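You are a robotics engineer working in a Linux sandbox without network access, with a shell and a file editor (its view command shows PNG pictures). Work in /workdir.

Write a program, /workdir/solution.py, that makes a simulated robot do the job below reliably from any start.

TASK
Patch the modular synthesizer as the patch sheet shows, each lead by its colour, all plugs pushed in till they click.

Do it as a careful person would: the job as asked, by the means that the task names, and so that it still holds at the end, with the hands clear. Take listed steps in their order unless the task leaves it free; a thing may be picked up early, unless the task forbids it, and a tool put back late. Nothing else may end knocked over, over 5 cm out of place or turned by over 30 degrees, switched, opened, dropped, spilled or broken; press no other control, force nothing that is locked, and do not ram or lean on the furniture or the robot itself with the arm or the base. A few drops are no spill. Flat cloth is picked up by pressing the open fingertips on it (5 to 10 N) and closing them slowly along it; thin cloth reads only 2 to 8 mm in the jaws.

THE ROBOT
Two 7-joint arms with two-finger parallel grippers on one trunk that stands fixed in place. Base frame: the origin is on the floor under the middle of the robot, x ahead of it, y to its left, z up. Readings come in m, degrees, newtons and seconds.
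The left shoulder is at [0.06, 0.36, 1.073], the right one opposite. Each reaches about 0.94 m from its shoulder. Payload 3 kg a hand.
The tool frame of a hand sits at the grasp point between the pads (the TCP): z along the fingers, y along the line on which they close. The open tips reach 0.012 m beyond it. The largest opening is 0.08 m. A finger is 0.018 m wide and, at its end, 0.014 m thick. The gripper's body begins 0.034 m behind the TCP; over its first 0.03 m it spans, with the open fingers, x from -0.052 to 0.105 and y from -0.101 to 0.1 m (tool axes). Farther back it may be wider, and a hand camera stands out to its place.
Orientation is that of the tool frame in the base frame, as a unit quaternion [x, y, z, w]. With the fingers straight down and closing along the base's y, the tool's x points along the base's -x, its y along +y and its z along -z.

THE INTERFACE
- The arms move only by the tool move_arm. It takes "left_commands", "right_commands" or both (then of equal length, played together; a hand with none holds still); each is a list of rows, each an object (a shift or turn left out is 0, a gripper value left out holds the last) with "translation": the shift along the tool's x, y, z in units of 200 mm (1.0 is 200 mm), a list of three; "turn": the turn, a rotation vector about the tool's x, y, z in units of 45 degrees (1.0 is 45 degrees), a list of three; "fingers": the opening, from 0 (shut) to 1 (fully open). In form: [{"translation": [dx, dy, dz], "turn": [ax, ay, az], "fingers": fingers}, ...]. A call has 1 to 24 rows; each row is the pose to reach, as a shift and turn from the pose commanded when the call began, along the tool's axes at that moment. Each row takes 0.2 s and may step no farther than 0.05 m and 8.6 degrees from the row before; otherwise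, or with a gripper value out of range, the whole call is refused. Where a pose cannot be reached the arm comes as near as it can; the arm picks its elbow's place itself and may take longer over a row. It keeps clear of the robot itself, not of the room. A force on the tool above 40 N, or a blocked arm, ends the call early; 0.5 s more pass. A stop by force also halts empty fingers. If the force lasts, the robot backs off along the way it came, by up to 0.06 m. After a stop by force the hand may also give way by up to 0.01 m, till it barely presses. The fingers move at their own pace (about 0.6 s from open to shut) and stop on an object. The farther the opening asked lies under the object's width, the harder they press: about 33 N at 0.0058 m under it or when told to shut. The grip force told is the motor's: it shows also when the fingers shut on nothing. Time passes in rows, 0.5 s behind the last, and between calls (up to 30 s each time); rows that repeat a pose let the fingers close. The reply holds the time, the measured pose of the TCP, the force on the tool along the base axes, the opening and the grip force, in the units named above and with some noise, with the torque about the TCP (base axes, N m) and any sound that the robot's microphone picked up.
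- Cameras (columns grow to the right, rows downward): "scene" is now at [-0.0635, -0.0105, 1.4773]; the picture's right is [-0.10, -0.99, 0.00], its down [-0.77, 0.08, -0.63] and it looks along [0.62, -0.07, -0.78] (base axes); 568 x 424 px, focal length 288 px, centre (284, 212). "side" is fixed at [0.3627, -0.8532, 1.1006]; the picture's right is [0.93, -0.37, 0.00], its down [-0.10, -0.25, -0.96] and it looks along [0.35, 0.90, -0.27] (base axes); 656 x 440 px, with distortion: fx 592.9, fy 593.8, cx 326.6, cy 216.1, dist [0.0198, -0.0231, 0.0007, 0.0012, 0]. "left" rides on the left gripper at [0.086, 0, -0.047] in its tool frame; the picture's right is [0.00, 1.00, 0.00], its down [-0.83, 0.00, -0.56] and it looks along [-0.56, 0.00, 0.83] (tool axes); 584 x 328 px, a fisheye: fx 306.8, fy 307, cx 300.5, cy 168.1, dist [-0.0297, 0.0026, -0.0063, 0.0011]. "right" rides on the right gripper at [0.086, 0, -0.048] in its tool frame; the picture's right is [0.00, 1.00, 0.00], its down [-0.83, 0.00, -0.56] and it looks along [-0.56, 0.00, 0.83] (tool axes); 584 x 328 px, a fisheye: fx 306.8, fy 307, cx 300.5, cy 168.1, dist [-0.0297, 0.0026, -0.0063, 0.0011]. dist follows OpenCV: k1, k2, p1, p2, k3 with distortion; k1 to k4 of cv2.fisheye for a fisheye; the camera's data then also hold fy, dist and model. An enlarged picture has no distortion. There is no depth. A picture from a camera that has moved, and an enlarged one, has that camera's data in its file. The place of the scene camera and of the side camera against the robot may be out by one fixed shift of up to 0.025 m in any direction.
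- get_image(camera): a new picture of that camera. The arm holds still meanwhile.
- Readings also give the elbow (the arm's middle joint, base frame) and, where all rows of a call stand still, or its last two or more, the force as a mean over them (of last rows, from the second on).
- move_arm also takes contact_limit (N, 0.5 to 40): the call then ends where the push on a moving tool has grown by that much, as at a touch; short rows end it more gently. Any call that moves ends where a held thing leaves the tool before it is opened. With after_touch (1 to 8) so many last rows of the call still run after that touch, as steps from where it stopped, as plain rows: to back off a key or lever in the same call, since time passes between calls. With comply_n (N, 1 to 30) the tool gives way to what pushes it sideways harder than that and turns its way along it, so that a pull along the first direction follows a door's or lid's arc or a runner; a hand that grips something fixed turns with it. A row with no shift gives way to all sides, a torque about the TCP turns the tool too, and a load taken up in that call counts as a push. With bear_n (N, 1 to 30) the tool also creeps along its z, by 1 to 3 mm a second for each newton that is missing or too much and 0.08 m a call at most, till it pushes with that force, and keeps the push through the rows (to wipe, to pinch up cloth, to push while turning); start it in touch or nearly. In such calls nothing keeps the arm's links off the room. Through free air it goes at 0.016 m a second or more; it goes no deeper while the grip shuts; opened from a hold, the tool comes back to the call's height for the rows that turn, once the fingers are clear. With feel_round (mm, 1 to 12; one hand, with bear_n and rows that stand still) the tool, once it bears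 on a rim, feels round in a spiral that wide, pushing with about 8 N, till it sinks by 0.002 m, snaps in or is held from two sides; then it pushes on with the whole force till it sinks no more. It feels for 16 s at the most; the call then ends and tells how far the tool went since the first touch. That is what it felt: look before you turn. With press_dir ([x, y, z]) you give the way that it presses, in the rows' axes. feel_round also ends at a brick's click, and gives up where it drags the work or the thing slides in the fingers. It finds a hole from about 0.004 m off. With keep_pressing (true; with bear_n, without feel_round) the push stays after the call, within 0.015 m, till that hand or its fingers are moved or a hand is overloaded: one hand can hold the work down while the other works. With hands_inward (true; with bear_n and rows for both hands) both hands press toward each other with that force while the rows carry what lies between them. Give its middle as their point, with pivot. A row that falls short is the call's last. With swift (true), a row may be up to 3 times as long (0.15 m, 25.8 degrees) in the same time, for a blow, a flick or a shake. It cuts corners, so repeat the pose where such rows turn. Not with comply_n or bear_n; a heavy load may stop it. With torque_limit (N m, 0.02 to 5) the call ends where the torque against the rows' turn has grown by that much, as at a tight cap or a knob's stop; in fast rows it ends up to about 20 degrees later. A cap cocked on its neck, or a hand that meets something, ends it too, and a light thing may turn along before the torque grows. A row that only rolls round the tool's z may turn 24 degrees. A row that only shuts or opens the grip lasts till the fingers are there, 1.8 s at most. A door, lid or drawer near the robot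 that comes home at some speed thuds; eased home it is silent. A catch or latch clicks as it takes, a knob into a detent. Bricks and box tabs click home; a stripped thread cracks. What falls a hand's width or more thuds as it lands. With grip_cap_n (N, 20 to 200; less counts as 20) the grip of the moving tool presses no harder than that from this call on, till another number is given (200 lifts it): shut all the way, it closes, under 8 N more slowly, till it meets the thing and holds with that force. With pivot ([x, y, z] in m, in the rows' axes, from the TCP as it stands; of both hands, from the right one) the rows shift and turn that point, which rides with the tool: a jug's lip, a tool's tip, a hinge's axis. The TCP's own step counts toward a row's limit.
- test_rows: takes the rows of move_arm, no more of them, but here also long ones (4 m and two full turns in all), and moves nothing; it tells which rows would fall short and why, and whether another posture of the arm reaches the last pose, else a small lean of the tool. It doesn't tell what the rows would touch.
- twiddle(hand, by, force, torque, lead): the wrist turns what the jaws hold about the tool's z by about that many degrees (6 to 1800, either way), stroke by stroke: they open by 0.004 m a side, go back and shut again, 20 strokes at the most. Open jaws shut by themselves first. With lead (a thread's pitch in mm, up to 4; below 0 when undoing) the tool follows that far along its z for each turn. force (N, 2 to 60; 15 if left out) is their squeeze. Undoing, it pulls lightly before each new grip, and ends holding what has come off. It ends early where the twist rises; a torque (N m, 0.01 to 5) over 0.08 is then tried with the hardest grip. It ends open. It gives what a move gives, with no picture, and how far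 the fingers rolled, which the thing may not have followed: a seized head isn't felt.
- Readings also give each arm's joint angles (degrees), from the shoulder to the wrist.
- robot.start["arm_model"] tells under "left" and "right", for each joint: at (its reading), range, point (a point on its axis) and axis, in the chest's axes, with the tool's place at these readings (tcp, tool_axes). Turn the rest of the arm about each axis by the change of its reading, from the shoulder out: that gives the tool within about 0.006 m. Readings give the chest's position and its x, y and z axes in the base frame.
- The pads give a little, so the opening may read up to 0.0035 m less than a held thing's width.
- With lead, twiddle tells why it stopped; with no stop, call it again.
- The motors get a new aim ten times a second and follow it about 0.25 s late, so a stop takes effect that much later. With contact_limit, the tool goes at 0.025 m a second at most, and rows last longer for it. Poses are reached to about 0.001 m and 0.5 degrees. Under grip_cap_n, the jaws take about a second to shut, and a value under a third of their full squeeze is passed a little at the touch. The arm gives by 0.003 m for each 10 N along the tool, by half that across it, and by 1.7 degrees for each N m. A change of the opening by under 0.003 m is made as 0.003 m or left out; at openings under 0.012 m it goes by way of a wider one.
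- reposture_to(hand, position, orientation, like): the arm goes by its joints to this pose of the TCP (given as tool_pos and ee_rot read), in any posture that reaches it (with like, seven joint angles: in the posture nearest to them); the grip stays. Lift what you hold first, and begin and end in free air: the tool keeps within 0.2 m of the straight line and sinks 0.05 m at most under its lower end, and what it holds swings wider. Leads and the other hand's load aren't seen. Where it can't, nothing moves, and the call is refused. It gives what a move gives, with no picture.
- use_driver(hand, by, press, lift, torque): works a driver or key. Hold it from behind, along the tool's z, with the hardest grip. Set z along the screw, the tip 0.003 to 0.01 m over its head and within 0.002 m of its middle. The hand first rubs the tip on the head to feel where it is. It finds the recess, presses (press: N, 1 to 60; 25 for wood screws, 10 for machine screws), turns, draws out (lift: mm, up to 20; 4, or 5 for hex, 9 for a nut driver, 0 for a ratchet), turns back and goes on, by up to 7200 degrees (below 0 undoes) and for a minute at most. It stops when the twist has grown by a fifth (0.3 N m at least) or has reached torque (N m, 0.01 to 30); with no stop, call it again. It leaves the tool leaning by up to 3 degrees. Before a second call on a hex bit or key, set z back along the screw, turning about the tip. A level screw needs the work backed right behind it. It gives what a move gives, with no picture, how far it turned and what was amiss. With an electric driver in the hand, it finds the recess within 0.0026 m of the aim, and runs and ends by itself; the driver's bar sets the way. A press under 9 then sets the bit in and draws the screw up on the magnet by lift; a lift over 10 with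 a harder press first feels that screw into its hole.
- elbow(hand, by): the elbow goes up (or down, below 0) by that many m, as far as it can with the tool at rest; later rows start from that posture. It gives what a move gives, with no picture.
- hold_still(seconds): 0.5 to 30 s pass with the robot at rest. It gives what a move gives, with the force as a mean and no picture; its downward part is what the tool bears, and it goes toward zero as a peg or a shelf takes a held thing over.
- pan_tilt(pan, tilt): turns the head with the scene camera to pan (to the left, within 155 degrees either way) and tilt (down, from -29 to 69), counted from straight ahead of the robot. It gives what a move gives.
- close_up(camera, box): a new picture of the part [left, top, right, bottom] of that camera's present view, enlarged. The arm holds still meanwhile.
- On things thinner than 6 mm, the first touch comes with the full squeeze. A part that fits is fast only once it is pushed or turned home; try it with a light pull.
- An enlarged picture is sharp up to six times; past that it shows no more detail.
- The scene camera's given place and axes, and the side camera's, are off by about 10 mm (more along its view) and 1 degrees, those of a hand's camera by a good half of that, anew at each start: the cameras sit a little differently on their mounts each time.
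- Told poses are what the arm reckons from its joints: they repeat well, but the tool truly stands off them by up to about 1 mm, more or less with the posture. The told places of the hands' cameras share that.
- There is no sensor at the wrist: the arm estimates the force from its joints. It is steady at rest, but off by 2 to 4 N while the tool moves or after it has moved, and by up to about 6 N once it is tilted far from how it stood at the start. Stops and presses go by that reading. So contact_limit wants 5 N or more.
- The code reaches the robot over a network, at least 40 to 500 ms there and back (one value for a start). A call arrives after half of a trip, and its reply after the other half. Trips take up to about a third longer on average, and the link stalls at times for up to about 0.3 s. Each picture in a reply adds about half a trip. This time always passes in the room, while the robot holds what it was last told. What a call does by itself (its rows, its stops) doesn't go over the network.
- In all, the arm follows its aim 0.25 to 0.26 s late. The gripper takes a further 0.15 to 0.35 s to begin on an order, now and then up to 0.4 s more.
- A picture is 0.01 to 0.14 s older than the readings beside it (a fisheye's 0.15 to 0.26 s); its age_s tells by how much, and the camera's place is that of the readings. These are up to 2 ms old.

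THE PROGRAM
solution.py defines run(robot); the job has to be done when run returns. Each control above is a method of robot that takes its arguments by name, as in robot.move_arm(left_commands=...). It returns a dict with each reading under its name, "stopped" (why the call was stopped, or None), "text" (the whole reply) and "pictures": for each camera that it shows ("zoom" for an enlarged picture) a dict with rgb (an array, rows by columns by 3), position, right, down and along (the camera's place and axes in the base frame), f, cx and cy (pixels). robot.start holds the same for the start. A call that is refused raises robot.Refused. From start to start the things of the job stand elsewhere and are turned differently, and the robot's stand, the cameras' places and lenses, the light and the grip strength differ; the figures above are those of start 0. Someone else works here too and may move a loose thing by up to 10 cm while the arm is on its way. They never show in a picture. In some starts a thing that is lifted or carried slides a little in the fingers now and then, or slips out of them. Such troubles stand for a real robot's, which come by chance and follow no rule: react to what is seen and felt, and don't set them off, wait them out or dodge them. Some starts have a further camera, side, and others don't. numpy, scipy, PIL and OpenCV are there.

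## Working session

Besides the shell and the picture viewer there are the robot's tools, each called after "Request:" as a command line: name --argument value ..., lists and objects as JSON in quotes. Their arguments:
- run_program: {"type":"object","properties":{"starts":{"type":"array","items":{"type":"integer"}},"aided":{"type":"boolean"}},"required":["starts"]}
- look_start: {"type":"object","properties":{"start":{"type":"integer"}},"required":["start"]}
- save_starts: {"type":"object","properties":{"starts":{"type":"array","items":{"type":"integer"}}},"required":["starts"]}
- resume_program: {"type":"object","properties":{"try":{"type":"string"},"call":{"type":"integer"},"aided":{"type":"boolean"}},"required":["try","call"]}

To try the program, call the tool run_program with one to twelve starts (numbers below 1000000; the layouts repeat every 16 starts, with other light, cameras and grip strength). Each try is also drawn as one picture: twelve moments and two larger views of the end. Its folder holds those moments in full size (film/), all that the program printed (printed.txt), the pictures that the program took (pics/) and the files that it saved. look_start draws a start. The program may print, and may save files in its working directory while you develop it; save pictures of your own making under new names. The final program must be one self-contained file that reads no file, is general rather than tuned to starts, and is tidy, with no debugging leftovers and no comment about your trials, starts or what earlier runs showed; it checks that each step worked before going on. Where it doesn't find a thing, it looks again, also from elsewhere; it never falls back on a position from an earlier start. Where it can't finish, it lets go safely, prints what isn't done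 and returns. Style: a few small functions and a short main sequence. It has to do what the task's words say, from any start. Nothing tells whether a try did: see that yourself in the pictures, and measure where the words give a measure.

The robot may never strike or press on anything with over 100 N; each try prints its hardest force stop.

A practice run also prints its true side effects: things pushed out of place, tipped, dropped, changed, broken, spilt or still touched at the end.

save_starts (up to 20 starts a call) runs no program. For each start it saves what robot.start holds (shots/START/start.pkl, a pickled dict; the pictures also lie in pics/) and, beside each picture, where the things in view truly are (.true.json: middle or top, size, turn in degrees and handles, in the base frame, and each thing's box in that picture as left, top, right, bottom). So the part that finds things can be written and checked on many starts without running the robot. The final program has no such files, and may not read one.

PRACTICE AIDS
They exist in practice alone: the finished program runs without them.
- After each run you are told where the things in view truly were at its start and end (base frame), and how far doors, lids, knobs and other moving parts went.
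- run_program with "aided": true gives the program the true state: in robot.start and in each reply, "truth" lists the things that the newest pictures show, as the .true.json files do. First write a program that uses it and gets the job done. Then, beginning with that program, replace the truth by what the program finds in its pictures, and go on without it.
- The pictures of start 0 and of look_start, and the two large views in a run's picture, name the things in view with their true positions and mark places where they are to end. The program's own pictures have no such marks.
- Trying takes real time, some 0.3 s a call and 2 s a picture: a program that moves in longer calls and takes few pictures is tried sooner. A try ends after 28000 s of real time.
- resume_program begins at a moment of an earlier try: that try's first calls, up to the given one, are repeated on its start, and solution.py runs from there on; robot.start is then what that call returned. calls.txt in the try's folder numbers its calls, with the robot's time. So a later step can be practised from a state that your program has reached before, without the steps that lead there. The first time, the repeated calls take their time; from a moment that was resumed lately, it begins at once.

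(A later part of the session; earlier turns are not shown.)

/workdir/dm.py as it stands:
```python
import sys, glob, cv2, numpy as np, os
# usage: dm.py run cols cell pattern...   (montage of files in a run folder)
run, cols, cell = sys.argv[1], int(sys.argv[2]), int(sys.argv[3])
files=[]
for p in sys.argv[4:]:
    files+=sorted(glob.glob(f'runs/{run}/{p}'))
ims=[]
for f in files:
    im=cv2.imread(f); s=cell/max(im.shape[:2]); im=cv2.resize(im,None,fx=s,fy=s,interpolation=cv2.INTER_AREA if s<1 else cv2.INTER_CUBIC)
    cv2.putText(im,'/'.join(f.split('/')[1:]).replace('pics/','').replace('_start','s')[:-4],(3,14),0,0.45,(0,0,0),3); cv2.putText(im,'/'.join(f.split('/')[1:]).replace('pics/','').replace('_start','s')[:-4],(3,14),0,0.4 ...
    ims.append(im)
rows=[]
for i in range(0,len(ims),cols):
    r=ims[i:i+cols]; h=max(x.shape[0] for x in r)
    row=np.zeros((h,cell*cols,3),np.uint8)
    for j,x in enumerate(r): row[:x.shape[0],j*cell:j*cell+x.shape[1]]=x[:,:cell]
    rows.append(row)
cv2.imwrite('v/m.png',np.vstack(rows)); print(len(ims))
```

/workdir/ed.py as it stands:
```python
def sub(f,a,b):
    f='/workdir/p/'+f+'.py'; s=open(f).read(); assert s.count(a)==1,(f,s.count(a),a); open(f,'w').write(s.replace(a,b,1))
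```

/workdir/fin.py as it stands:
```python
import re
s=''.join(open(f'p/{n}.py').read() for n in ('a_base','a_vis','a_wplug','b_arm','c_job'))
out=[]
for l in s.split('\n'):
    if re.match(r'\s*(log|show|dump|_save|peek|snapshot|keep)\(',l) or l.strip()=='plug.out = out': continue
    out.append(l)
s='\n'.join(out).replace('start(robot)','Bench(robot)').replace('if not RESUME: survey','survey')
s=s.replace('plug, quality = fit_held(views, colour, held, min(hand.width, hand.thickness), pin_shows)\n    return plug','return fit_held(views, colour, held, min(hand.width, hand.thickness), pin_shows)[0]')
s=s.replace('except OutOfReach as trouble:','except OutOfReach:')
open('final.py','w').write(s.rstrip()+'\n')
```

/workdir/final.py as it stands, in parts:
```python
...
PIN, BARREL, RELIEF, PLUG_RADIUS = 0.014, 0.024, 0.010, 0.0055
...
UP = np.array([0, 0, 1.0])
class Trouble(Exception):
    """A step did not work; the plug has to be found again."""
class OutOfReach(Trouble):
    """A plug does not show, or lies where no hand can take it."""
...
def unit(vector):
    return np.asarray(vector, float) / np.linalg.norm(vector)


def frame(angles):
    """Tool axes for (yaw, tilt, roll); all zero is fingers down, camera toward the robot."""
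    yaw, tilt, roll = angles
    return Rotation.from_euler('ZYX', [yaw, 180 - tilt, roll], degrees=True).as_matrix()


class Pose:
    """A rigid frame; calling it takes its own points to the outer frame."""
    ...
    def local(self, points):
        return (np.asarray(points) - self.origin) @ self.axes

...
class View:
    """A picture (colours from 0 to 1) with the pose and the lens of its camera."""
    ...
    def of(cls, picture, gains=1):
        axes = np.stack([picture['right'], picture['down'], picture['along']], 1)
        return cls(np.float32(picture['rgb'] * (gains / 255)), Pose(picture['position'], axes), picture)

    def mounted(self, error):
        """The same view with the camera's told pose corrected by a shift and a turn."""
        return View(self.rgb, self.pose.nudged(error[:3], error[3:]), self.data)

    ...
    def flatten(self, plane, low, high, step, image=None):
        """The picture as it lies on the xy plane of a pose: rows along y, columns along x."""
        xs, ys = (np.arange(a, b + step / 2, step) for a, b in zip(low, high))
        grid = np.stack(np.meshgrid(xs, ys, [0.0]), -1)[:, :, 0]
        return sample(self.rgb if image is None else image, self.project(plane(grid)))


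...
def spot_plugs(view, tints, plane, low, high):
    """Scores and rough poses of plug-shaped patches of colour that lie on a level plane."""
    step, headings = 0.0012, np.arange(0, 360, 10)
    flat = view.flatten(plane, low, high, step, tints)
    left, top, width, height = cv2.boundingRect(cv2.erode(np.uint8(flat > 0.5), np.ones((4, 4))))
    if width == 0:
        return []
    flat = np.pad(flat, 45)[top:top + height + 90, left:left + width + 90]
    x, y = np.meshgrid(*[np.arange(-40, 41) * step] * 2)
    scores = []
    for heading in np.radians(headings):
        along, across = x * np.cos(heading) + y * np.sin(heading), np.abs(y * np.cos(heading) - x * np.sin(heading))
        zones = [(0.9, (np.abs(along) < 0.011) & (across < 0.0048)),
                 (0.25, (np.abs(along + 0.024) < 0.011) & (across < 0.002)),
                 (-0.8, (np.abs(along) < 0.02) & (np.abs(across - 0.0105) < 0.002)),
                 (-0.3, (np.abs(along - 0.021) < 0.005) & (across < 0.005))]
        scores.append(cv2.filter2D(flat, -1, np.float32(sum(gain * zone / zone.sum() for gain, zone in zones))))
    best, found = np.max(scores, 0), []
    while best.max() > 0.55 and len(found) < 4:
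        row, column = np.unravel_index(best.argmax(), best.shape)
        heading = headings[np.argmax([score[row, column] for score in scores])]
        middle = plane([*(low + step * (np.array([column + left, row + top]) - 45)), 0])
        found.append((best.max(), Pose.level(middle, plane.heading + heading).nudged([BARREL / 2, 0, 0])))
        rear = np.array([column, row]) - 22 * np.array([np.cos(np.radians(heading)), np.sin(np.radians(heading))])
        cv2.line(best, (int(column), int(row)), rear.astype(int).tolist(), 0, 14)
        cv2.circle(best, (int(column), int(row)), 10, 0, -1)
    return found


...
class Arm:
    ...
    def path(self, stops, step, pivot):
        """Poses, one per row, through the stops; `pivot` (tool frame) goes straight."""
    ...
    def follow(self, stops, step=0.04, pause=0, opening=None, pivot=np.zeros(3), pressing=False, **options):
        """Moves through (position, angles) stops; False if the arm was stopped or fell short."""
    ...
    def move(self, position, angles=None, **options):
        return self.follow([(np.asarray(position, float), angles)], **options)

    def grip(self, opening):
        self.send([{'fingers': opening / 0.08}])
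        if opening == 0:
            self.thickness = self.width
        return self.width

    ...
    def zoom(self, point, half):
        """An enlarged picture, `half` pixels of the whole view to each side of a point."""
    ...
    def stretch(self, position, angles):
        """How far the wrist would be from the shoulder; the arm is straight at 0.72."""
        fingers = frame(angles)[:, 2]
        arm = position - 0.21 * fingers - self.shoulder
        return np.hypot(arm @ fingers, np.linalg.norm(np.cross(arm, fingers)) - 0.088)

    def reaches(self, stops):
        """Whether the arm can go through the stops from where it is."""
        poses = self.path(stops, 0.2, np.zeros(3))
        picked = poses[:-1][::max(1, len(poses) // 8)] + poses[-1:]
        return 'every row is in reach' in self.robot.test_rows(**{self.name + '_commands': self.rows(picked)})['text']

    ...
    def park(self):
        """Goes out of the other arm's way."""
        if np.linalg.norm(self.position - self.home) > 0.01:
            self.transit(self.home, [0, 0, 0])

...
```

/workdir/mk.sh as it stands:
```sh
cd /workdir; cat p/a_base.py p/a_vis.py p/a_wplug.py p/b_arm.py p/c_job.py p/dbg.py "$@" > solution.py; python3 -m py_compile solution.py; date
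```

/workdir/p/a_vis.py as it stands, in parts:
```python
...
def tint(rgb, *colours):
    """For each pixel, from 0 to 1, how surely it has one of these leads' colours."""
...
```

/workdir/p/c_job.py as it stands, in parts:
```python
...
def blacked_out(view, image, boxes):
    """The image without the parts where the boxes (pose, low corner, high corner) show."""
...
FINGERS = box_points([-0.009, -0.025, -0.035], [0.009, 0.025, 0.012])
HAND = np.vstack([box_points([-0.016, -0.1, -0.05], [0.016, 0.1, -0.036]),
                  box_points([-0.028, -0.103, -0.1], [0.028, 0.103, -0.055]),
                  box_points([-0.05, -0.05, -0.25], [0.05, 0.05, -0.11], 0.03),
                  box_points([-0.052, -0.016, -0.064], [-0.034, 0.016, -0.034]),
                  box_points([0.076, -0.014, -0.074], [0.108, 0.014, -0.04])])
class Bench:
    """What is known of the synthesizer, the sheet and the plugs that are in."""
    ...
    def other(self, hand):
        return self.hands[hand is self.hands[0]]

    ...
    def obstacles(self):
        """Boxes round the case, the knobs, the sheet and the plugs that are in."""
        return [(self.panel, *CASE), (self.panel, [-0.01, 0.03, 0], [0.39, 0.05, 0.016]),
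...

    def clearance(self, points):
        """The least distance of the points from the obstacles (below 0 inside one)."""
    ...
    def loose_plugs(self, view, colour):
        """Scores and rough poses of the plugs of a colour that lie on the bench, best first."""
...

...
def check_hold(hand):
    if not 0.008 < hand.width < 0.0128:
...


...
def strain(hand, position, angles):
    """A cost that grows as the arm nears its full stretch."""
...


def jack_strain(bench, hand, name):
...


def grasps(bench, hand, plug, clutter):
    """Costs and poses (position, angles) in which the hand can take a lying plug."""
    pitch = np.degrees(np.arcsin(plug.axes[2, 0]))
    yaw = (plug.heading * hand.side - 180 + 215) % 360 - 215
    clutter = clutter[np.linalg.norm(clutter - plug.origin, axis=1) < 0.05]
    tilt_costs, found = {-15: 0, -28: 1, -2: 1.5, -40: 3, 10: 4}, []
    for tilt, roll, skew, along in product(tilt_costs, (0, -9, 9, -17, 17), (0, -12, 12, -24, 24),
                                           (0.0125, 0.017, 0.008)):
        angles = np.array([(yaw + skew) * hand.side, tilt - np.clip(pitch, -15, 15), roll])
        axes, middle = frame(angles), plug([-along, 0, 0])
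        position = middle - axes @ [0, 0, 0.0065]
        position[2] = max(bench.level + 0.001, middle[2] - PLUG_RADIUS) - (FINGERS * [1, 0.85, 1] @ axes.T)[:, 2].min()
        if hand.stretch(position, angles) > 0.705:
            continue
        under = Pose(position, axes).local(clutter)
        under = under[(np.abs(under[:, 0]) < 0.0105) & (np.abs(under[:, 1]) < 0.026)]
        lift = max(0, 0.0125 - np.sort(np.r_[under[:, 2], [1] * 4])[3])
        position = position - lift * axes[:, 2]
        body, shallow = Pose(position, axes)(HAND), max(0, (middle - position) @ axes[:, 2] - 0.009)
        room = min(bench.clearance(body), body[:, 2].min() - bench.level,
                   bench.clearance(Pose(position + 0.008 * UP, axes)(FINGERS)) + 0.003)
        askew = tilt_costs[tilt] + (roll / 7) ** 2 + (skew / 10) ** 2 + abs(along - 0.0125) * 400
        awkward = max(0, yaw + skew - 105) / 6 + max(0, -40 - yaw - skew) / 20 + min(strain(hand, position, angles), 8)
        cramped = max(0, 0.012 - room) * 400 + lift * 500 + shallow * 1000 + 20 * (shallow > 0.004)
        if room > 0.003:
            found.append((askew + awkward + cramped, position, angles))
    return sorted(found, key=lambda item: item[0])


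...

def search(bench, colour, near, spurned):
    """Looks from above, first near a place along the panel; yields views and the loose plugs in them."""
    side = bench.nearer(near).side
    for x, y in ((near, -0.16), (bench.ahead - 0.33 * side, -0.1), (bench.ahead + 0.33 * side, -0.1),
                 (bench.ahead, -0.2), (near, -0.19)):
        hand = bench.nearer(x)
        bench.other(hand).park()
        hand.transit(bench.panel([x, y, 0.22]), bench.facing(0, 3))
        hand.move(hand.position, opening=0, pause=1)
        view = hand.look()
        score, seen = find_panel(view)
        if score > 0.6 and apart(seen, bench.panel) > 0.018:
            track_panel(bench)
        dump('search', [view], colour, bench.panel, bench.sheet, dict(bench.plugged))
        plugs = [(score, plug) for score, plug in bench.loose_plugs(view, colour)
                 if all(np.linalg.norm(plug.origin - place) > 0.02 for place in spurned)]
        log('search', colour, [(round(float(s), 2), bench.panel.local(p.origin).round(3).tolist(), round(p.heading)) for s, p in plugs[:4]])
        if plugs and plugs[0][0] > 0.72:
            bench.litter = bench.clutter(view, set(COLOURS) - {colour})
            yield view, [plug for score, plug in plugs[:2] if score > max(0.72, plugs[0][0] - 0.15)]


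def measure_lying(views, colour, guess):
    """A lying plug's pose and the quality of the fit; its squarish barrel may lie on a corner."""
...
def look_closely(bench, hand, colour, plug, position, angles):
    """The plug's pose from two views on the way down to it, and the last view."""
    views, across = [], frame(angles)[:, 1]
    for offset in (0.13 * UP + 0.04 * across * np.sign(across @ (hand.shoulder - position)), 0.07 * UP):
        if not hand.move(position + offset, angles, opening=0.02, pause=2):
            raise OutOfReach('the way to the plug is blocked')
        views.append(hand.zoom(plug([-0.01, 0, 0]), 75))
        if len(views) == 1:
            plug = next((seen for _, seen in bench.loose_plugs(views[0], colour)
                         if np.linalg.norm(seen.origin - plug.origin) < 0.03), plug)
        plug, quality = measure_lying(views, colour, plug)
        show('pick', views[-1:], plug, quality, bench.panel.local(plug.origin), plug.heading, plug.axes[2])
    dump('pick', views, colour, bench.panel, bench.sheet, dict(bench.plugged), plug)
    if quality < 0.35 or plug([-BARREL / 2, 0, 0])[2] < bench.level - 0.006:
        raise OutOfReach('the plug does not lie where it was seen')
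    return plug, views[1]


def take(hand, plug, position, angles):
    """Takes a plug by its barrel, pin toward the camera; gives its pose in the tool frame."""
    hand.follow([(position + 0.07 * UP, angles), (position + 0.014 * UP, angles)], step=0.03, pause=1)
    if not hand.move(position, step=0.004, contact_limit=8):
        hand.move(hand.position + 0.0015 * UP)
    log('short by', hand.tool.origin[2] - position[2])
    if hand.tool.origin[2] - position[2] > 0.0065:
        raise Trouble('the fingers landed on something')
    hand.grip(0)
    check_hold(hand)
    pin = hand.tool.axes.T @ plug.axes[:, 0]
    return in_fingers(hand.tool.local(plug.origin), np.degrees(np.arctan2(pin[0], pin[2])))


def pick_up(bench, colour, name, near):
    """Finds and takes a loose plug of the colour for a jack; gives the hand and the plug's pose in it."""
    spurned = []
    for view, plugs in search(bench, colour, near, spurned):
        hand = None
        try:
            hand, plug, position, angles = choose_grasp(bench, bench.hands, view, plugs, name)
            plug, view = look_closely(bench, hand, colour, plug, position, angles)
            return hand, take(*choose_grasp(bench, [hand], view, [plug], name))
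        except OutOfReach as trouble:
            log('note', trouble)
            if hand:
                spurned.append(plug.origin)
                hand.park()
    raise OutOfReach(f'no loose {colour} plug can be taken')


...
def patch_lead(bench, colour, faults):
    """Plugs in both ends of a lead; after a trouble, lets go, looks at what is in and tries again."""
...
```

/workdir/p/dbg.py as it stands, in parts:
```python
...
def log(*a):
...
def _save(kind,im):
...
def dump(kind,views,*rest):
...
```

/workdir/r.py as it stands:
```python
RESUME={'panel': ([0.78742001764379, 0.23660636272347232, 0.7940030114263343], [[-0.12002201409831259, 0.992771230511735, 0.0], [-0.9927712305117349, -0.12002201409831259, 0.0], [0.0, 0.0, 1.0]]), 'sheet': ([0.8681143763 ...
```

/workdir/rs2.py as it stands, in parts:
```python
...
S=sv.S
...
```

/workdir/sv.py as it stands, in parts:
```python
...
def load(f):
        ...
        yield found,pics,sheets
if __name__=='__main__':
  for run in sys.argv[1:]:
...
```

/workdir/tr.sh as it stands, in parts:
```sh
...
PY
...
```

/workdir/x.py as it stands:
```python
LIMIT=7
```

View /workdir/v/m.png

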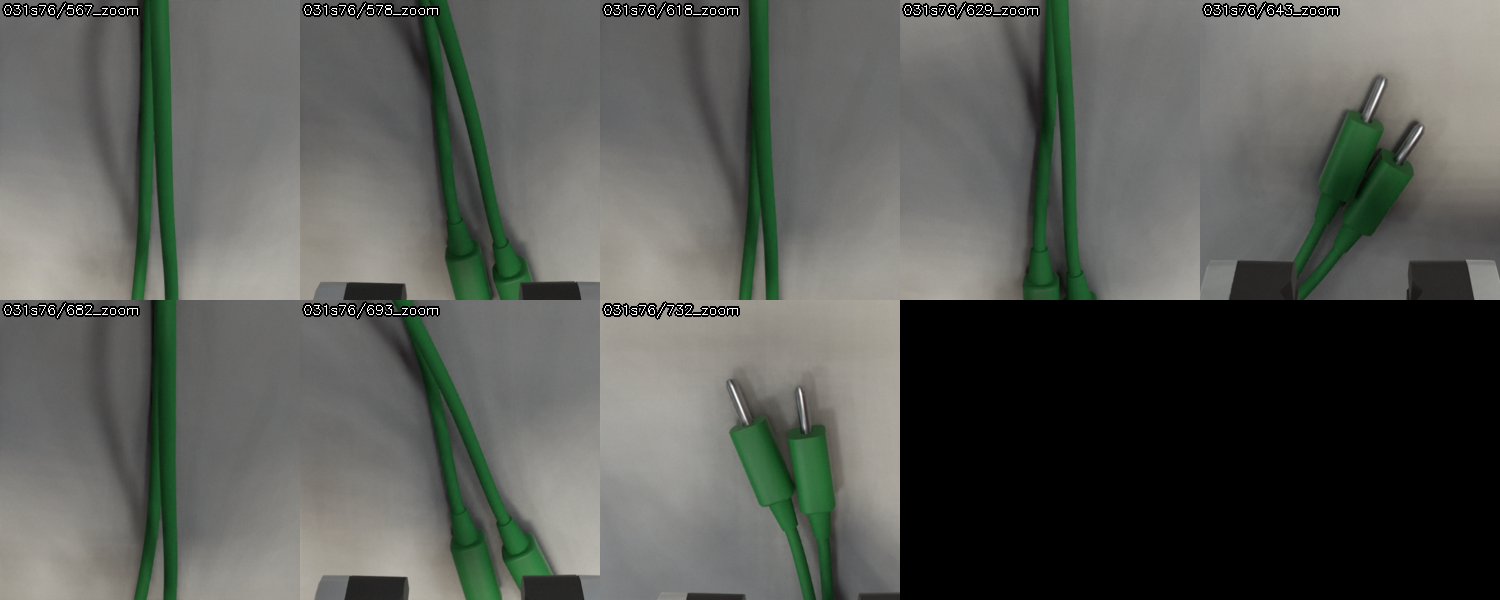

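```bash
cd /workdir && python3 fin.py && cat > sp.py <<'E'
import sv,sys,glob,os,pickle,numpy as np,cv2
from multiprocessing import Pool
S=sv.S
def bench_of(panel,sheet,plugged):
    b=S.Bench.__new__(S.Bench); b.panel=S.Pose(*panel); b.sheet=S.Pose(*sheet); b.plugged=plugged; return b
def one(f):
    cv2.setNumThreads(1)
    vs,rest=pickle.load(open(f,'rb')); rgb,pose,data=vs[0]; v=S.View(np.float32(rgb/255),S.Pose(*pose),data)
    colour=rest[0]; b=bench_of(*rest[1:4]); t=S.blacked_out(v,S.tint(v.rgb,colour),b.obstacles()); out=[]
    for s,p in b.loose_plugs(v,colour):
        ahead=v.flatten(p,[0.004,-0.005],[0.014,0.005],0.0012,t).mean()
        out.append((round(float(s),2),round(float(ahead),2),cv2.resize(np.uint8(np.clip(v.flatten(p,[-0.06,-0.04],[0.04,0.04],0.0008),0,1)*255),(150,120))))
    return f,out
if __name__=='__main__':
    fs=[f for p in sys.argv[1:] for f in sorted(glob.glob(f'runs/{p}/k*_search.pkl'))]
    R=Pool(2).map(one,fs); pickle.dump(R,open('R.pkl','wb'))
    A=np.array([c[:2] for f,o in R for c in o if c[0]>0.62]); print(len(fs),len(A)); print(np.histogram(A[:,1],np.arange(0,1.05,0.1))[0])
    ims=[]
    for s,a,im in sorted([c for f,o in R for c in o if c[0]>0.62 and c[1]>0.25],key=lambda c:c[1]):
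        im=im[...,::-1].copy(); cv2.putText(im,f'{s} {a}',(2,12),0,0.45,(0,0,0),1); ims.append(im)
    print(len(ims)); ims=ims[::max(1,len(ims)//60)][:72]; ims+= [np.zeros_like(ims[0])]*(-len(ims)%10)
    cv2.imwrite('v/m.png',np.vstack([np.hstack(ims[i:i+10]) for i in range(0,len(ims),10)]))
E
time python3 sp.py '030_*' '028_*' '024_*'
```

```text
539 1754
[1654   54   22   15    7    2    0    0    0    0]
37
real	0m51.553s
user	1m30.357s
sys	0m8.612s
```

View /workdir/v/m.png

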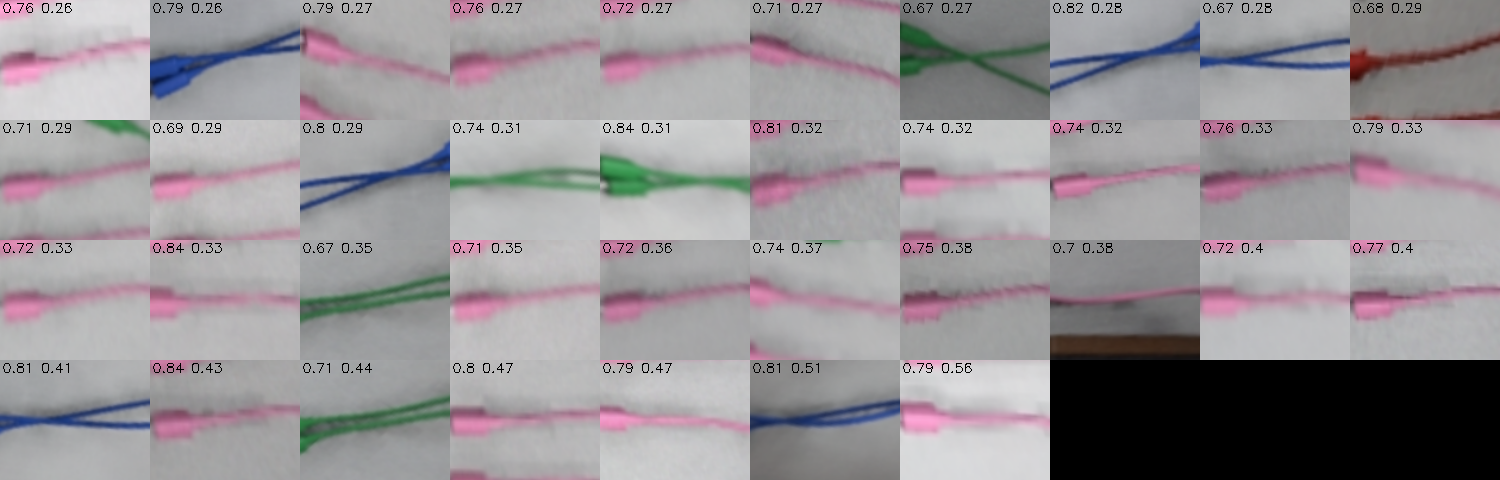

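```bash
cd /workdir && python3 - <<'E'
import pickle,numpy as np,cv2
R=pickle.load(open('R.pkl','rb'))
C=sorted([(c[0],c[1],i,c[2]) for f,o in R for i,c in enumerate(o) if c[0]>0.7 and c[1]<=0.25],key=lambda c:c[0])
print(len(C),np.histogram([c[0] for c in C],np.arange(0.7,1.2,0.05)))
C=[c for c in C if c[0]<1.0]; C=C[::max(1,len(C)//70)][:70]; ims=[]
for s,a,i,im in C:
    im=im[...,::-1].copy(); cv2.putText(im,f'{s} {a} #{i}',(2,12),0,0.45,(0,0,0),1); ims.append(im)
ims+= [np.zeros_like(ims[0])]*(-len(ims)%10)
cv2.imwrite('v/m.png',np.vstack([np.hstack(ims[i:i+10]) for i in range(0,len(ims),10)]))
E
```

```text
1290 (array([278, 173,  45,  23,  25,  26,  40, 232, 448]), array([0.7 , 0.75, 0.8 , 0.85, 0.9 , 0.95, 1.  , 1.05, 1.1 , 1.15]))
```

View /workdir/v/m.png

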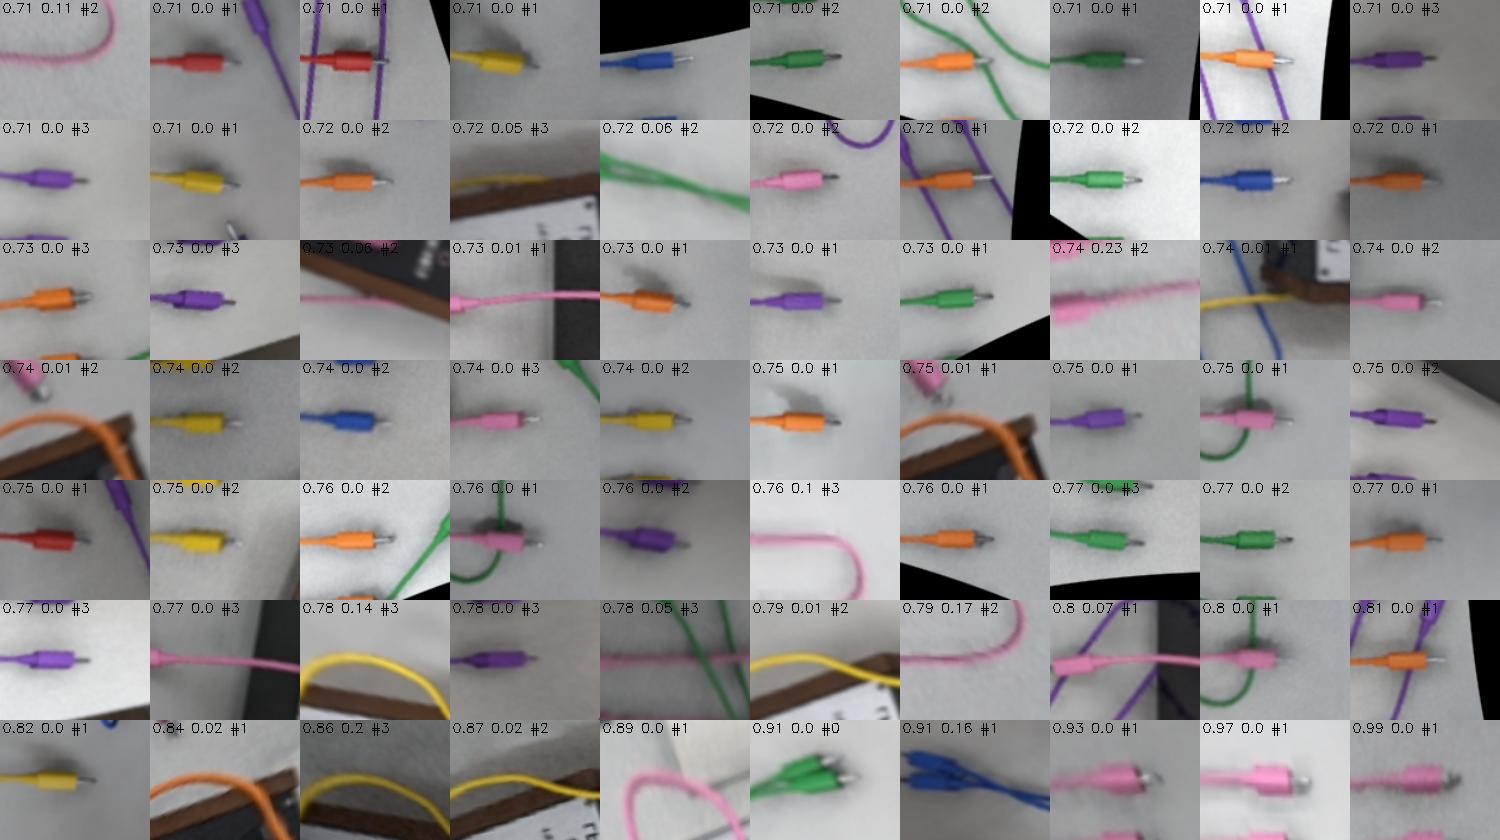

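```bash
cd /workdir && cp final.py f_old.py && sed 's/(-0.3, (np.abs(along - 0.021) < 0.005)/(-0.9, (np.abs(along - 0.021) < 0.005)/' final.py > f_new.py && python3 rs2.py 031_start76 red orange yellow pink purple && cat > sp2.py <<'E'
import sv,sys,glob,os,re,pickle,numpy as np,cv2,f_old,f_new
from multiprocessing import Pool
def bench_of(S,panel,sheet,plugged):
    b=S.Bench.__new__(S.Bench); b.panel=S.Pose(*panel); b.sheet=S.Pose(*sheet); b.plugged=plugged; return b
exec(open('r.py').read())
run='031_start76'
fs=sorted(glob.glob(f'runs/{run}/pics/*.png'),key=lambda f:int(os.path.basename(f).split('_')[0])); fs=[f for f in fs if '/000_' not in f]
L=[l.split() for l in open(f'runs/{run}/calls.txt')]
m=dict(zip([int(l[0]) for l in L if l[3] in('get_image','close_up')],fs))
for c in (507,517,556,566,618,666):
    h=int('right' in m[c])
    for S in (f_old,f_new):
        v=S.View.of(sv.load(m[c]),np.array(RESUME['hands'][h][1])).mounted(np.array(RESUME['hands'][h][0]))
        b=bench_of(S,RESUME['panel'],RESUME['sheet'],RESUME['seated'])
        print(c,S.__name__,[(round(float(s),2),p.origin[:2].round(3).tolist(),round(p.heading)) for s,p in b.loose_plugs(v,'green')])
def one(f):
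    cv2.setNumThreads(1); out=[]
    vs,rest=pickle.load(open(f,'rb')); rgb,pose,data=vs[0]
    for S in (f_old,f_new):
        v=S.View(np.float32(rgb/255),S.Pose(*pose),data); out.append([(s,p.origin,p.heading) for s,p in bench_of(S,*rest[1:4]).loose_plugs(v,rest[0])])
    return f,out
R=Pool(2).map(one,[f for p in ('030_*','028_*','024_*') for f in sorted(glob.glob(f'runs/{p}/k*_search.pkl'))]); D=[]
for f,(a,b) in R:
    for s,o,h in a:
        if s>0.88:
            n=min(b,key=lambda q:np.linalg.norm(q[1]-o)); D.append((s-n[0],np.linalg.norm(n[1]-o)*1000,abs((n[2]-h+180)%360-180)))
D=np.array(D); print(len(D)); print(np.percentile(D,[50,90,99,100],axis=0))
E
python3 sp2.py
```

```text
[7, 9, 7, 11, 6, 9, 6, 7] [[0.9032921195030212, 1.009195327758789, 1.1085857152938843], [0.9659497141838074, 0.9926334619522095, 1.0445735454559326]]
507 f_old [(0.9, [0.707, -0.279], 123), (0.8, [0.745, -0.387], -77), (0.79, [0.733, -0.35], -87), (0.68, [0.727, -0.282], 93)]
507 f_new [(0.9, [0.707, -0.279], 123), (0.72, [0.746, -0.389], -77), (0.71, [0.729, -0.346], -97), (0.68, [0.727, -0.282], 93)]
517 f_old [(0.92, [0.707, -0.279], 123), (0.84, [0.733, -0.346], -87), (0.8, [0.745, -0.378], -77), (0.76, [0.73, -0.283], 83)]
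517 f_new [(0.92, [0.707, -0.279], 123), (0.76, [0.73, -0.283], 83), (0.75, [0.741, -0.342], -57), (0.67, [0.733, -0.354], 123)]
556 f_old [(0.91, [0.707, -0.279], 123), (0.85, [0.743, -0.378], -77), (0.83, [0.734, -0.338], -77), (0.74, [0.727, -0.28], 93)]
556 f_new [(0.91, [0.707, -0.279], 123), (0.79, [0.727, -0.282], 93), (0.76, [0.744, -0.381], -77), (0.75, [0.728, -0.34], -97)]
566 f_old [(0.92, [0.709, -0.279], 123), (0.88, [0.734, -0.336], -77), (0.84, [0.744, -0.373], -77), (0.7, [0.726, -0.278], 93)]
566 f_new [(0.92, [0.709, -0.279], 123), (0.81, [0.728, -0.282], 93), (0.78, [0.74, -0.337], -57), (0.74, [0.745, -0.375], -77)]
618 f_old [(0.9, [0.745, -0.382], -77), (0.88, [0.712, -0.277], 113), (0.86, [0.732, -0.346], -97), (0.79, [0.735, -0.281], 93)]
618 f_new [(0.88, [0.712, -0.277], 113), (0.83, [0.746, -0.385], -77), (0.83, [0.732, -0.346], -97), (0.79, [0.735, -0.281], 93)]
666 f_old [(0.89, [0.71, -0.278], 123), (0.86, [0.73, -0.281], 93), (0.81, [0.743, -0.364], -77), (0.64, [0.751, -0.375], -67)]
666 f_new [(0.89, [0.71, -0.278], 123), (0.86, [0.73, -0.281], 93), (0.7, [0.743, -0.364], -77)]
Still running in the background as job /tmp/bash_jobs.1000/46fd030ebe50 (pid 9300).
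```

```bash
cd /workdir && kill -- -$(cat /tmp/bash_jobs.1000/46fd030ebe50/pid); cat > sp3.py <<'E'
import sv,sys,glob,os,re,pickle,numpy as np,cv2,f_old,f_new
def bench_of(S,panel,sheet,plugged):
    b=S.Bench.__new__(S.Bench); b.panel=S.Pose(*panel); b.sheet=S.Pose(*sheet); b.plugged=plugged; return b
S=f_new
def ahead(v,plug,colour): return v.flatten(plug,[0.004,-0.007],[0.014,0.007],0.001,S.tint(v.rgb,colour)).mean()
A=[]
for f in [f for p in ('030_*','028_*','024_*') for f in sorted(glob.glob(f'runs/{p}/k*_pick.pkl'))]:
    vs,rest=pickle.load(open(f,'rb')); rgb,pose,data=vs[1]; v=S.View(np.float32(rgb/255),S.Pose(*pose),data)
    A.append((round(float(ahead(v,S.Pose(*rest[-1]),rest[0])),2),f))
print(len(A),sorted(A)[-8:])
exec(open('r.py').read())
run='031_start76'
fs=sorted(glob.glob(f'runs/{run}/pics/*.png'),key=lambda f:int(os.path.basename(f).split('_')[0])); fs=[f for f in fs if '/000_' not in f]
L=[l.split() for l in open(f'runs/{run}/calls.txt')]
m=dict(zip([int(l[0]) for l in L if l[3] in('get_image','close_up')],fs))
V=lambda c:S.View.of(sv.load(m[c]),np.array(RESUME['hands'][1][1])).mounted(np.array(RESUME['hands'][1][0]))
b=bench_of(f_old,RESUME['panel'],RESUME['sheet'],RESUME['seated'])
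for c in (508,518,557,567,581,619,629,667):
    views=[V(c+2),V(c+4)]; cands=b.loose_plugs(views[0],'green')
    for s,p in cands[:2]:
        p,q=S.measure_lying(views[:1],'green',p); p,q=S.measure_lying(views,'green',p)
        print(c,round(float(s),2),p.origin.round(3),round(p.heading),'q',round(q,2),'ahead',round(float(ahead(views[1],p,'green')),2))
D=[]
for f in [f for p in ('030_*','028_*') for f in sorted(glob.glob(f'runs/{p}/k*_search.pkl'))]:
    out=[]
    vs,rest=pickle.load(open(f,'rb')); rgb,pose,data=vs[0]
    for S in (f_old,f_new):
        v=S.View(np.float32(rgb/255),S.Pose(*pose),data); out.append([(s,p.origin,p.heading) for s,p in bench_of(S,*rest[1:4]).loose_plugs(v,rest[0])])
    for s,o,h in out[0]:
        if s>0.88:
            n=min(out[1],key=lambda q:np.linalg.norm(q[1]-o)); D.append((s-n[0],np.linalg.norm(n[1]-o)*1000,abs((n[2]-h+180)%360-180)))
D=np.array(D); print(len(D)); print(np.percentile(D,[50,90,99,100],axis=0))
E
time timeout 500 python3 sp3.py
```

```text
539 [(0.05, 'runs/030_start66/k103_pick.pkl'), (0.06, 'runs/024_start36/k137_pick.pkl'), (0.06, 'runs/028_start58/k129_pick.pkl'), (0.07, 'runs/030_start72/k115_pick.pkl'), (0.07, 'runs/030_start73/k104_pick.pkl'), (0.32, 'runs/024_start41/k078_pick.pkl'), (0.33, 'runs/024_start41/k087_pick.pkl'), (0.58, 'runs/024_start41/k089_pick.pkl')]
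508 0.93 [ 0.757 -0.435  0.754] -76 q 0.17 ahead 0.0
508 0.78 [ 0.731 -0.335  0.76 ] 106 q 0.14 ahead 0.0
518 0.93 [ 0.71  -0.278  0.746] 108 q 0.24 ahead 0.0
518 0.85 [ 0.745 -0.395  0.755] -76 q 0.01 ahead 0.0
557 0.79 [ 0.744 -0.372  0.74 ] 105 q 0.26 ahead 0.49
557 0.78 [ 0.735 -0.344  0.747] -83 q 0.32 ahead 0.55
567 0.92 [ 0.71  -0.279  0.746] 112 q 0.13 ahead 0.0
567 0.79 [ 0.736 -0.351  0.745] -83 q 0.33 ahead 0.54
581 0.9 [ 0.71  -0.279  0.744] 112 q 0.8 ahead 0.0
581 0.88 [ 0.736 -0.348  0.743] -83 q 0.16 ahead 0.0
619 0.81 [ 0.744 -0.379  0.754] 102 q 0.08 ahead 0.93
619 0.8 [ 0.734 -0.329  0.756] 101 q 0.19 ahead 0.0
629 1.0 [ 0.735 -0.278  0.745] 96 q 0.56 ahead 0.0
629 0.98 [ 0.715 -0.276  0.745] 107 q 0.43 ahead 0.0
667 0.9 [ 0.712 -0.278  0.744] 113 q 0.82 ahead 0.0
667 0.87 [ 0.741 -0.347  0.746] -73 q 0.13 ahead 0.0
515
[[ 0.      0.      0.    ]
 [ 0.      0.      0.    ]
 [ 0.0033  1.2     0.    ]
 [ 0.0577  9.9918 10.    ]]
real	2m32.269s
user	2m25.342s
sys	0m7.403s
```

```bash
cd /workdir && grep -E '^show (07[67]|7[5-8]|8[5-9]) ' runs/024_start41/log.txt | cut -c1-120; sh tr.sh 024_start41 | cut -c1-200; python3 dm.py 024_start41 4 260 'd077*' 'd086*' 'd088*'
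```

```text
show 75 held 0.954 [ 9.9  0.5 20.6] 23.5 [15.5  0.5 33.5] 0.0177 [0. 0.]
show 76 pick 0.343 [-0.019 -0.147 -0.049] -113.727 [0.059 0.271 0.961]
show 77 pick 0.311 [-0.021 -0.145 -0.053] -110.1909 [-0.055  0.308  0.95 ]
show 78 pick 0.289 [ 0.022 -0.152 -0.047] -99.9769 [0.02  0.542 0.84 ]
show 85 pick 0.319 [-0.02  -0.147 -0.05 ] -114.0471 [0.001 0.243 0.97 ]
show 86 pick 0.314 [-0.019 -0.145 -0.055] -109.8046 [-0.125  0.225  0.966]
show 87 pick 0.284 [ 0.023 -0.152 -0.046] -99.1442 [0.017 0.382 0.924]
show 88 pick 0.241 [ 0.027 -0.156 -0.044] -103.3016 [-0.     0.249  0.968]
show 89 pick 0.09 [ 0.08  -0.166 -0.048] -113.5072 [-0.02   0.226  0.974]
## 024_start41
orange FILTER OUT 0 261.6 | s 1 g 17.2 10.5 poke 2 gap -0.5 bad 0  unreachable
blue LFO TRIANGLE 0 969.9 | s 4 g 6.2 5.7 1.7 poke 0 gap bad 0  the plug does not lie where it was seen the plug does not lie where it was seen the plug does not lie where it was seen tracked 0.0004 [
blue LFO TRIANGLE 1 1061.1 | s 4 g 6.2 5.7 1.7 poke 0 gap bad 0  the plug does not lie where it was seen the plug does not lie where it was seen the plug does not lie where it was seen tracked 0.0001 
blue LFO TRIANGLE 1 1152.5 | s 2 g 6.2 5.7 13.2 poke 0 gap bad 0  the plug does not lie where it was seen tracked 0.0003 [4, 1] 0.24 THE PLUG IS NOT IN THE FINGERS 98
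3
```

View /workdir/v/m.png

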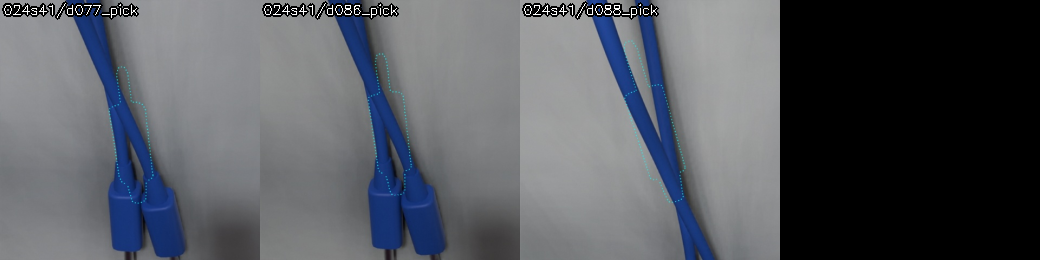

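```bash
cd /workdir && python3 - <<'E'
from ed import sub
import re
sub('a_wplug', "(-0.3, (np.abs(along - 0.021)", "(-0.9, (np.abs(along - 0.021)")
s=open('p/c_job.py').read()
a=s.index("def grasps(bench"); b=s.index("def search(bench")
s=s[:a]+'''def overlap(clutter, position, axes):
    """How far the open fingers have to stay back from a pose, not to land on a lead."""
    under = Pose(position, axes).local(clutter)
    under = under[(np.abs(under[:, 0]) < 0.0105) & (np.abs(under[:, 1]) < 0.026)]
    return max(0, 0.0125 - np.sort(np.r_[under[:, 2], [1] * 4])[3])


def headroom(bench, position, axes):
    """The hand's least distance from the bench and from what stands on it."""
    body, fingers = Pose(position, axes)(HAND), Pose(position + 0.008 * UP, axes)(FINGERS)
    return min(bench.clearance(body), body[:, 2].min() - bench.level, bench.clearance(fingers) + 0.003)


def grasps(bench, hand, plug, clutter):
    """Costs and ways (position, angles, place to land) in which the hand can take a lying plug.

    The fingers may land ahead of the pin and slide back, to push a plug that lies close by aside.
    """
    pitch, forward = np.degrees(np.arcsin(plug.axes[2, 0])), unit(plug.axes[:, 0] * [1, 1, 0])
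    yaw = (plug.heading * hand.side - 180 + 215) % 360 - 215
    clutter = clutter[np.linalg.norm(clutter - plug.origin, axis=1) < 0.06]
    tilt_costs, found = {-15: 0, -28: 1, -2: 1.5, -40: 3, 10: 4}, []
    places = ((0.0125, 0), (0.017, 0), (0.008, 0), (0.0125, 0.04), (0.0125, 0.055))
    for tilt, roll, skew, (along, slide) in product(tilt_costs, (0, -9, 9, -17, 17), (0, -12, 12, -24, 24), places):
        angles = np.array([(yaw + skew) * hand.side, tilt - np.clip(pitch, -15, 15), roll])
        axes, middle = frame(angles), plug([-along, 0, 0])
        position = middle - axes @ [0, 0, 0.0065]
        position[2] = max(bench.level + 0.001, middle[2] - PLUG_RADIUS) - (FINGERS * [1, 0.85, 1] @ axes.T)[:, 2].min()
        if max(hand.stretch(position + ahead * forward, angles) for ahead in {0, slide}) > 0.705:
            continue
        lift = max(overlap(clutter, position + ahead * forward, axes) for ahead in {slide, max(0, slide - PIN)})
        position = position - lift * axes[:, 2]
        room = min(headroom(bench, position + ahead * forward, axes) for ahead in {0, slide})
        shallow = max(0, (middle - position) @ axes[:, 2] - 0.009)
        askew = tilt_costs[tilt] + (roll / 7) ** 2 + (skew / 10) ** 2 + abs(along - 0.0125) * 400
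        awkward = max(0, yaw + skew - 105) / 6 + max(0, -40 - yaw - skew) / 20 + min(strain(hand, position, angles), 8)
        cramped = max(0, 0.012 - room) * 400 + lift * 500 + shallow * 1000 + 20 * (shallow > 0.004) + slide * 150
        if room > 0.003:
            found.append((askew + awkward + cramped, position, angles, position + slide * forward))
    return sorted(found, key=lambda item: item[0])


def choose_grasp(bench, hands, view, plugs, name):
    """The cheapest way (hand, plug, position, angles, place to land) to take one of the plugs for a jack."""
    options = []
    for rank, plug in enumerate(plugs):
        clutter = bench.clutter(view, plug=plug)
        options += [(cost + 0.5 * rank + jack_strain(bench, hand, name), hand, plug, *way)
                    for hand in hands for cost, *way in grasps(bench, hand, plug, clutter)[:10]]
    for cost, hand, plug, position, angles, landing in sorted(options, key=lambda item: item[0]):
        bench.other(hand).park()
        if hand.reaches([(position + 0.12 * UP, angles), (landing, angles), (position, angles)]):
            log('grasp', round(cost, 1), hand.name, position, angles.round())
            log('note slide', np.linalg.norm(landing - position).round(3)) if (landing != position).any() else None
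            return hand, plug, position, angles, landing
    raise OutOfReach('there is no way to take the plug')


'''+s[b:]
open('p/c_job.py','w').write(s)
sub('c_job', """    if quality < 0.35 or plug([-BARREL / 2, 0, 0])[2] < bench.level - 0.006:
""", """    cable = views[1].flatten(plug, [0.004, -0.007], [PIN, 0.007], 0.001, tint(views[1].rgb, colour)).mean()
    if quality - cable / 2 < 0.35 or plug([-BARREL / 2, 0, 0])[2] < bench.level - 0.006:
""")
sub('c_job', '''    """The plug's pose from two views on the way down to it, and the last view."""''',
'''    """The plug's pose from two views on the way down to it, and the last view.

    Two cables side by side look much like a barrel, but have no bare pin ahead.
    """''')
sub('c_job', '''def take(hand, plug, position, angles):
    """Takes a plug by its barrel, pin toward the camera; gives its pose in the tool frame."""
    hand.follow([(position + 0.07 * UP, angles), (position + 0.014 * UP, angles)], step=0.03, pause=1)
    if not hand.move(position, step=0.004, contact_limit=8):
''', '''def take(hand, plug, position, angles, landing):
    """Takes a plug by its barrel, pin toward the camera; gives its pose in the tool frame."""
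    hand.follow([(landing + 0.07 * UP, angles), (landing + 0.014 * UP, angles)], step=0.03, pause=1)
    if not hand.move(landing, step=0.004, contact_limit=8):
''')
sub('c_job', """        raise Trouble('the fingers landed on something')
    hand.grip(0)
    check_hold(hand)
    pin = """, """        raise Trouble('the fingers landed on something')
    if not np.allclose(landing, position):
        hand.move(hand.position + position - landing, step=0.004, contact_limit=10)
        _save('slid', hand.zoom(plug.origin, 75).rgb)
    hand.grip(0)
    check_hold(hand)
    pin = """)
sub('c_job', "hand, plug, position, angles = choose_grasp(bench, bench.hands", "hand, plug, position, angles, _ = choose_grasp(bench, bench.hands")
E
cat > one.py <<'E'
def patch_all(bench, faults):
    patch_lead(bench, ONE, faults)
E
python3 rs2.py 031_start86 red orange yellow pink purple; echo "ONE='green'" >> r.py; sh mk.sh x.py r.py one.py; sed -n 512,522p runs/031_start86/calls.txt; sed -n 502,508p runs/031_start76/calls.txt
```

```text
[6, 9, 7, 10, 6, 10, 7, 10] [[0.9865125417709351, 1.009861946105957, 1.003921627998352], [1.0032051801681519, 1.0032051801681519, 0.9936507940292358]]
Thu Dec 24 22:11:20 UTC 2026
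512 942.2 s move_arm
513 942.5 s close_up
514 948.4 s move_arm
515 950.0 s move_arm
516 950.3 s close_up
517 951.8 s move_arm
518 954.1 s reposture_to
519 956.4 s move_arm
520 956.7 s get_image
521 960.3 s test_rows
522 963.7 s move_arm
502 959.9 s move_arm
503 960.4 s close_up
504 961.9 s move_arm
505 963.5 s reposture_to
506 965.0 s move_arm
507 965.3 s get_image
508 968.5 s test_rows
```

Request:
resume_program --try "031_start86" --call 517

```text
start 86: the program ran to its end; ended at 1146 s after 104 calls; force stops 0; side effects: none; picture: runs/032_start86/film.png
truly, at the start (base frame, m): yellow patch lead middle [0.686, 0.356, 0.743]; yellow plug middle [0.734, 0.273, 0.745], turned -23.0 degrees; yellow plug middle [0.692, 0.261, 0.745], turned -123.0 degrees; green patch lead middle [0.738, -0.486, 0.756]; green plug middle [0.686, -0.406, 0.746], turned 27.0 degrees; green plug middle [0.734, -0.394, 0.747], turned 5.0 degrees; red patch lead middle [0.901, 0.316, 0.743]; red plug middle [0.885, 0.222, 0.745], turned -163.0 degrees; red plug middle [0.844, 0.239, 0.745], turned -163.0 degrees; blue patch lead middle [0.597, 0.281, 0.743]; blue plug middle [0.651, 0.202, 0.745], turned -119.0 degrees; blue plug middle [0.609, 0.186, 0.745], turned -19.0 degrees; orange patch lead middle [0.621, -0.338, 0.743]; orange plug middle [0.591, -0.247, 0.745], turned 50.0 degrees; orange plug middle [0.635, -0.243, 0.745], turned 45.0 degrees; purple patch lead middle [0.59, -0.177, 0.743]
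truly, at the end (base frame, m): yellow patch lead middle [0.832, 0.02, 0.851]; yellow plug middle [0.778, -0.011, 0.804], turned -3.0 degrees; yellow plug middle [0.783, 0.073, 0.804], turned -28.0 degrees; green patch lead middle [0.754, -0.061, 0.824]; green plug middle [0.743, -0.009, 0.804], turned 108.0 degrees; green plug middle [0.735, -0.136, 0.804], turned -159.0 degrees; red patch lead middle [0.829, -0.019, 0.843]; red plug middle [0.776, -0.054, 0.804], turned -2.0 degrees; red plug middle [0.781, 0.037, 0.803], turned -23.0 degrees; blue patch lead middle [0.597, 0.281, 0.743]; blue plug middle [0.651, 0.202, 0.745], turned -119.0 degrees; blue plug middle [0.609, 0.187, 0.745], turned -119.0 degrees; orange patch lead middle [0.815, -0.136, 0.833]; orange plug middle [0.768, -0.186, 0.804], turned -27.0 degrees; orange plug middle [0.774, -0.09, 0.804], turned 154.0 degrees; purple patch lead middle [0.746, -0.186, 0.83]
Not done: blue to LFO TRIANGLE, blue to FILTER CV
```

```bash
cd /workdir && sh tr.sh '032_*'; grep -E '^(=====|search|grasp|note|short|TROUBLE|show .* (pick|held) )' runs/032_start86/log.txt | cut -c1-200 | head -14; python3 dm.py 032_start86 4 330 'd00[1-4]*'; python3 rs2.py 031_start76 red orange yellow pink purple; echo "ONE='green'" >> r.py; sh mk.sh x.py r.py one.py
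```

```text
## 032_start86
green ENV GATE 0 955.9 | s 1 g 6.5 8.4 poke 2 gap -0.3 bad 0  slide 0.04 slide 0.04
===== green ENV GATE 0 955.9
search green [(0.93, [0.517, -0.061, -0.048], 96), (0.88, [0.529, -0.078, -0.048], 116), (0.74, [0.596, -0.041, -0.048], -74), (0.61, [0.505, -0.062, -0.048], 96)]
grasp 6.5 right [ 0.6944 -0.406   0.7549] [-84. -15.   0.]
note slide 0.04
show 1 pick 0.803 [ 0.517 -0.06  -0.05 ] 96.9 [0.083 0.009 0.996]
show 2 pick 0.788 [ 0.517 -0.06  -0.05 ] 96.2 [0.028 0.002 1.   ]
grasp 8.4 right [ 0.6955 -0.4063  0.7551] [-84. -17.   0.]
note slide 0.04
short by -9.229936987975584e-05
show 4 held 0.301 [ 4.1 -0.9 11.2] 75.8 [17.7 -0.4 14.7] 0.0099 [-0.629 -0.1  ]
show 5 held 0.846 [ 8.6 -0.4 14.4] 21.6 [13.8 -0.5 27.4] 0.0104 [-0.129  0.158]
show 6 held 0.854 [ 9.5 -0.  14.2] 20.9 [14.5  0.  27.3] 0.0104 [0. 0.]
show 7 held 0.978 [ 9.8 -0.5 14.6] 21.0 [14.8 -0.5 27.7] 0.0183 [0. 0.]
===== green KEYS GATE 0 1047.9
4
[7, 9, 7, 11, 6, 9, 6, 7] [[0.9032921195030212, 1.009195327758789, 1.1085857152938843], [0.9659497141838074, 0.9926334619522095, 1.0445735454559326]]
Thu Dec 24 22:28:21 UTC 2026
```

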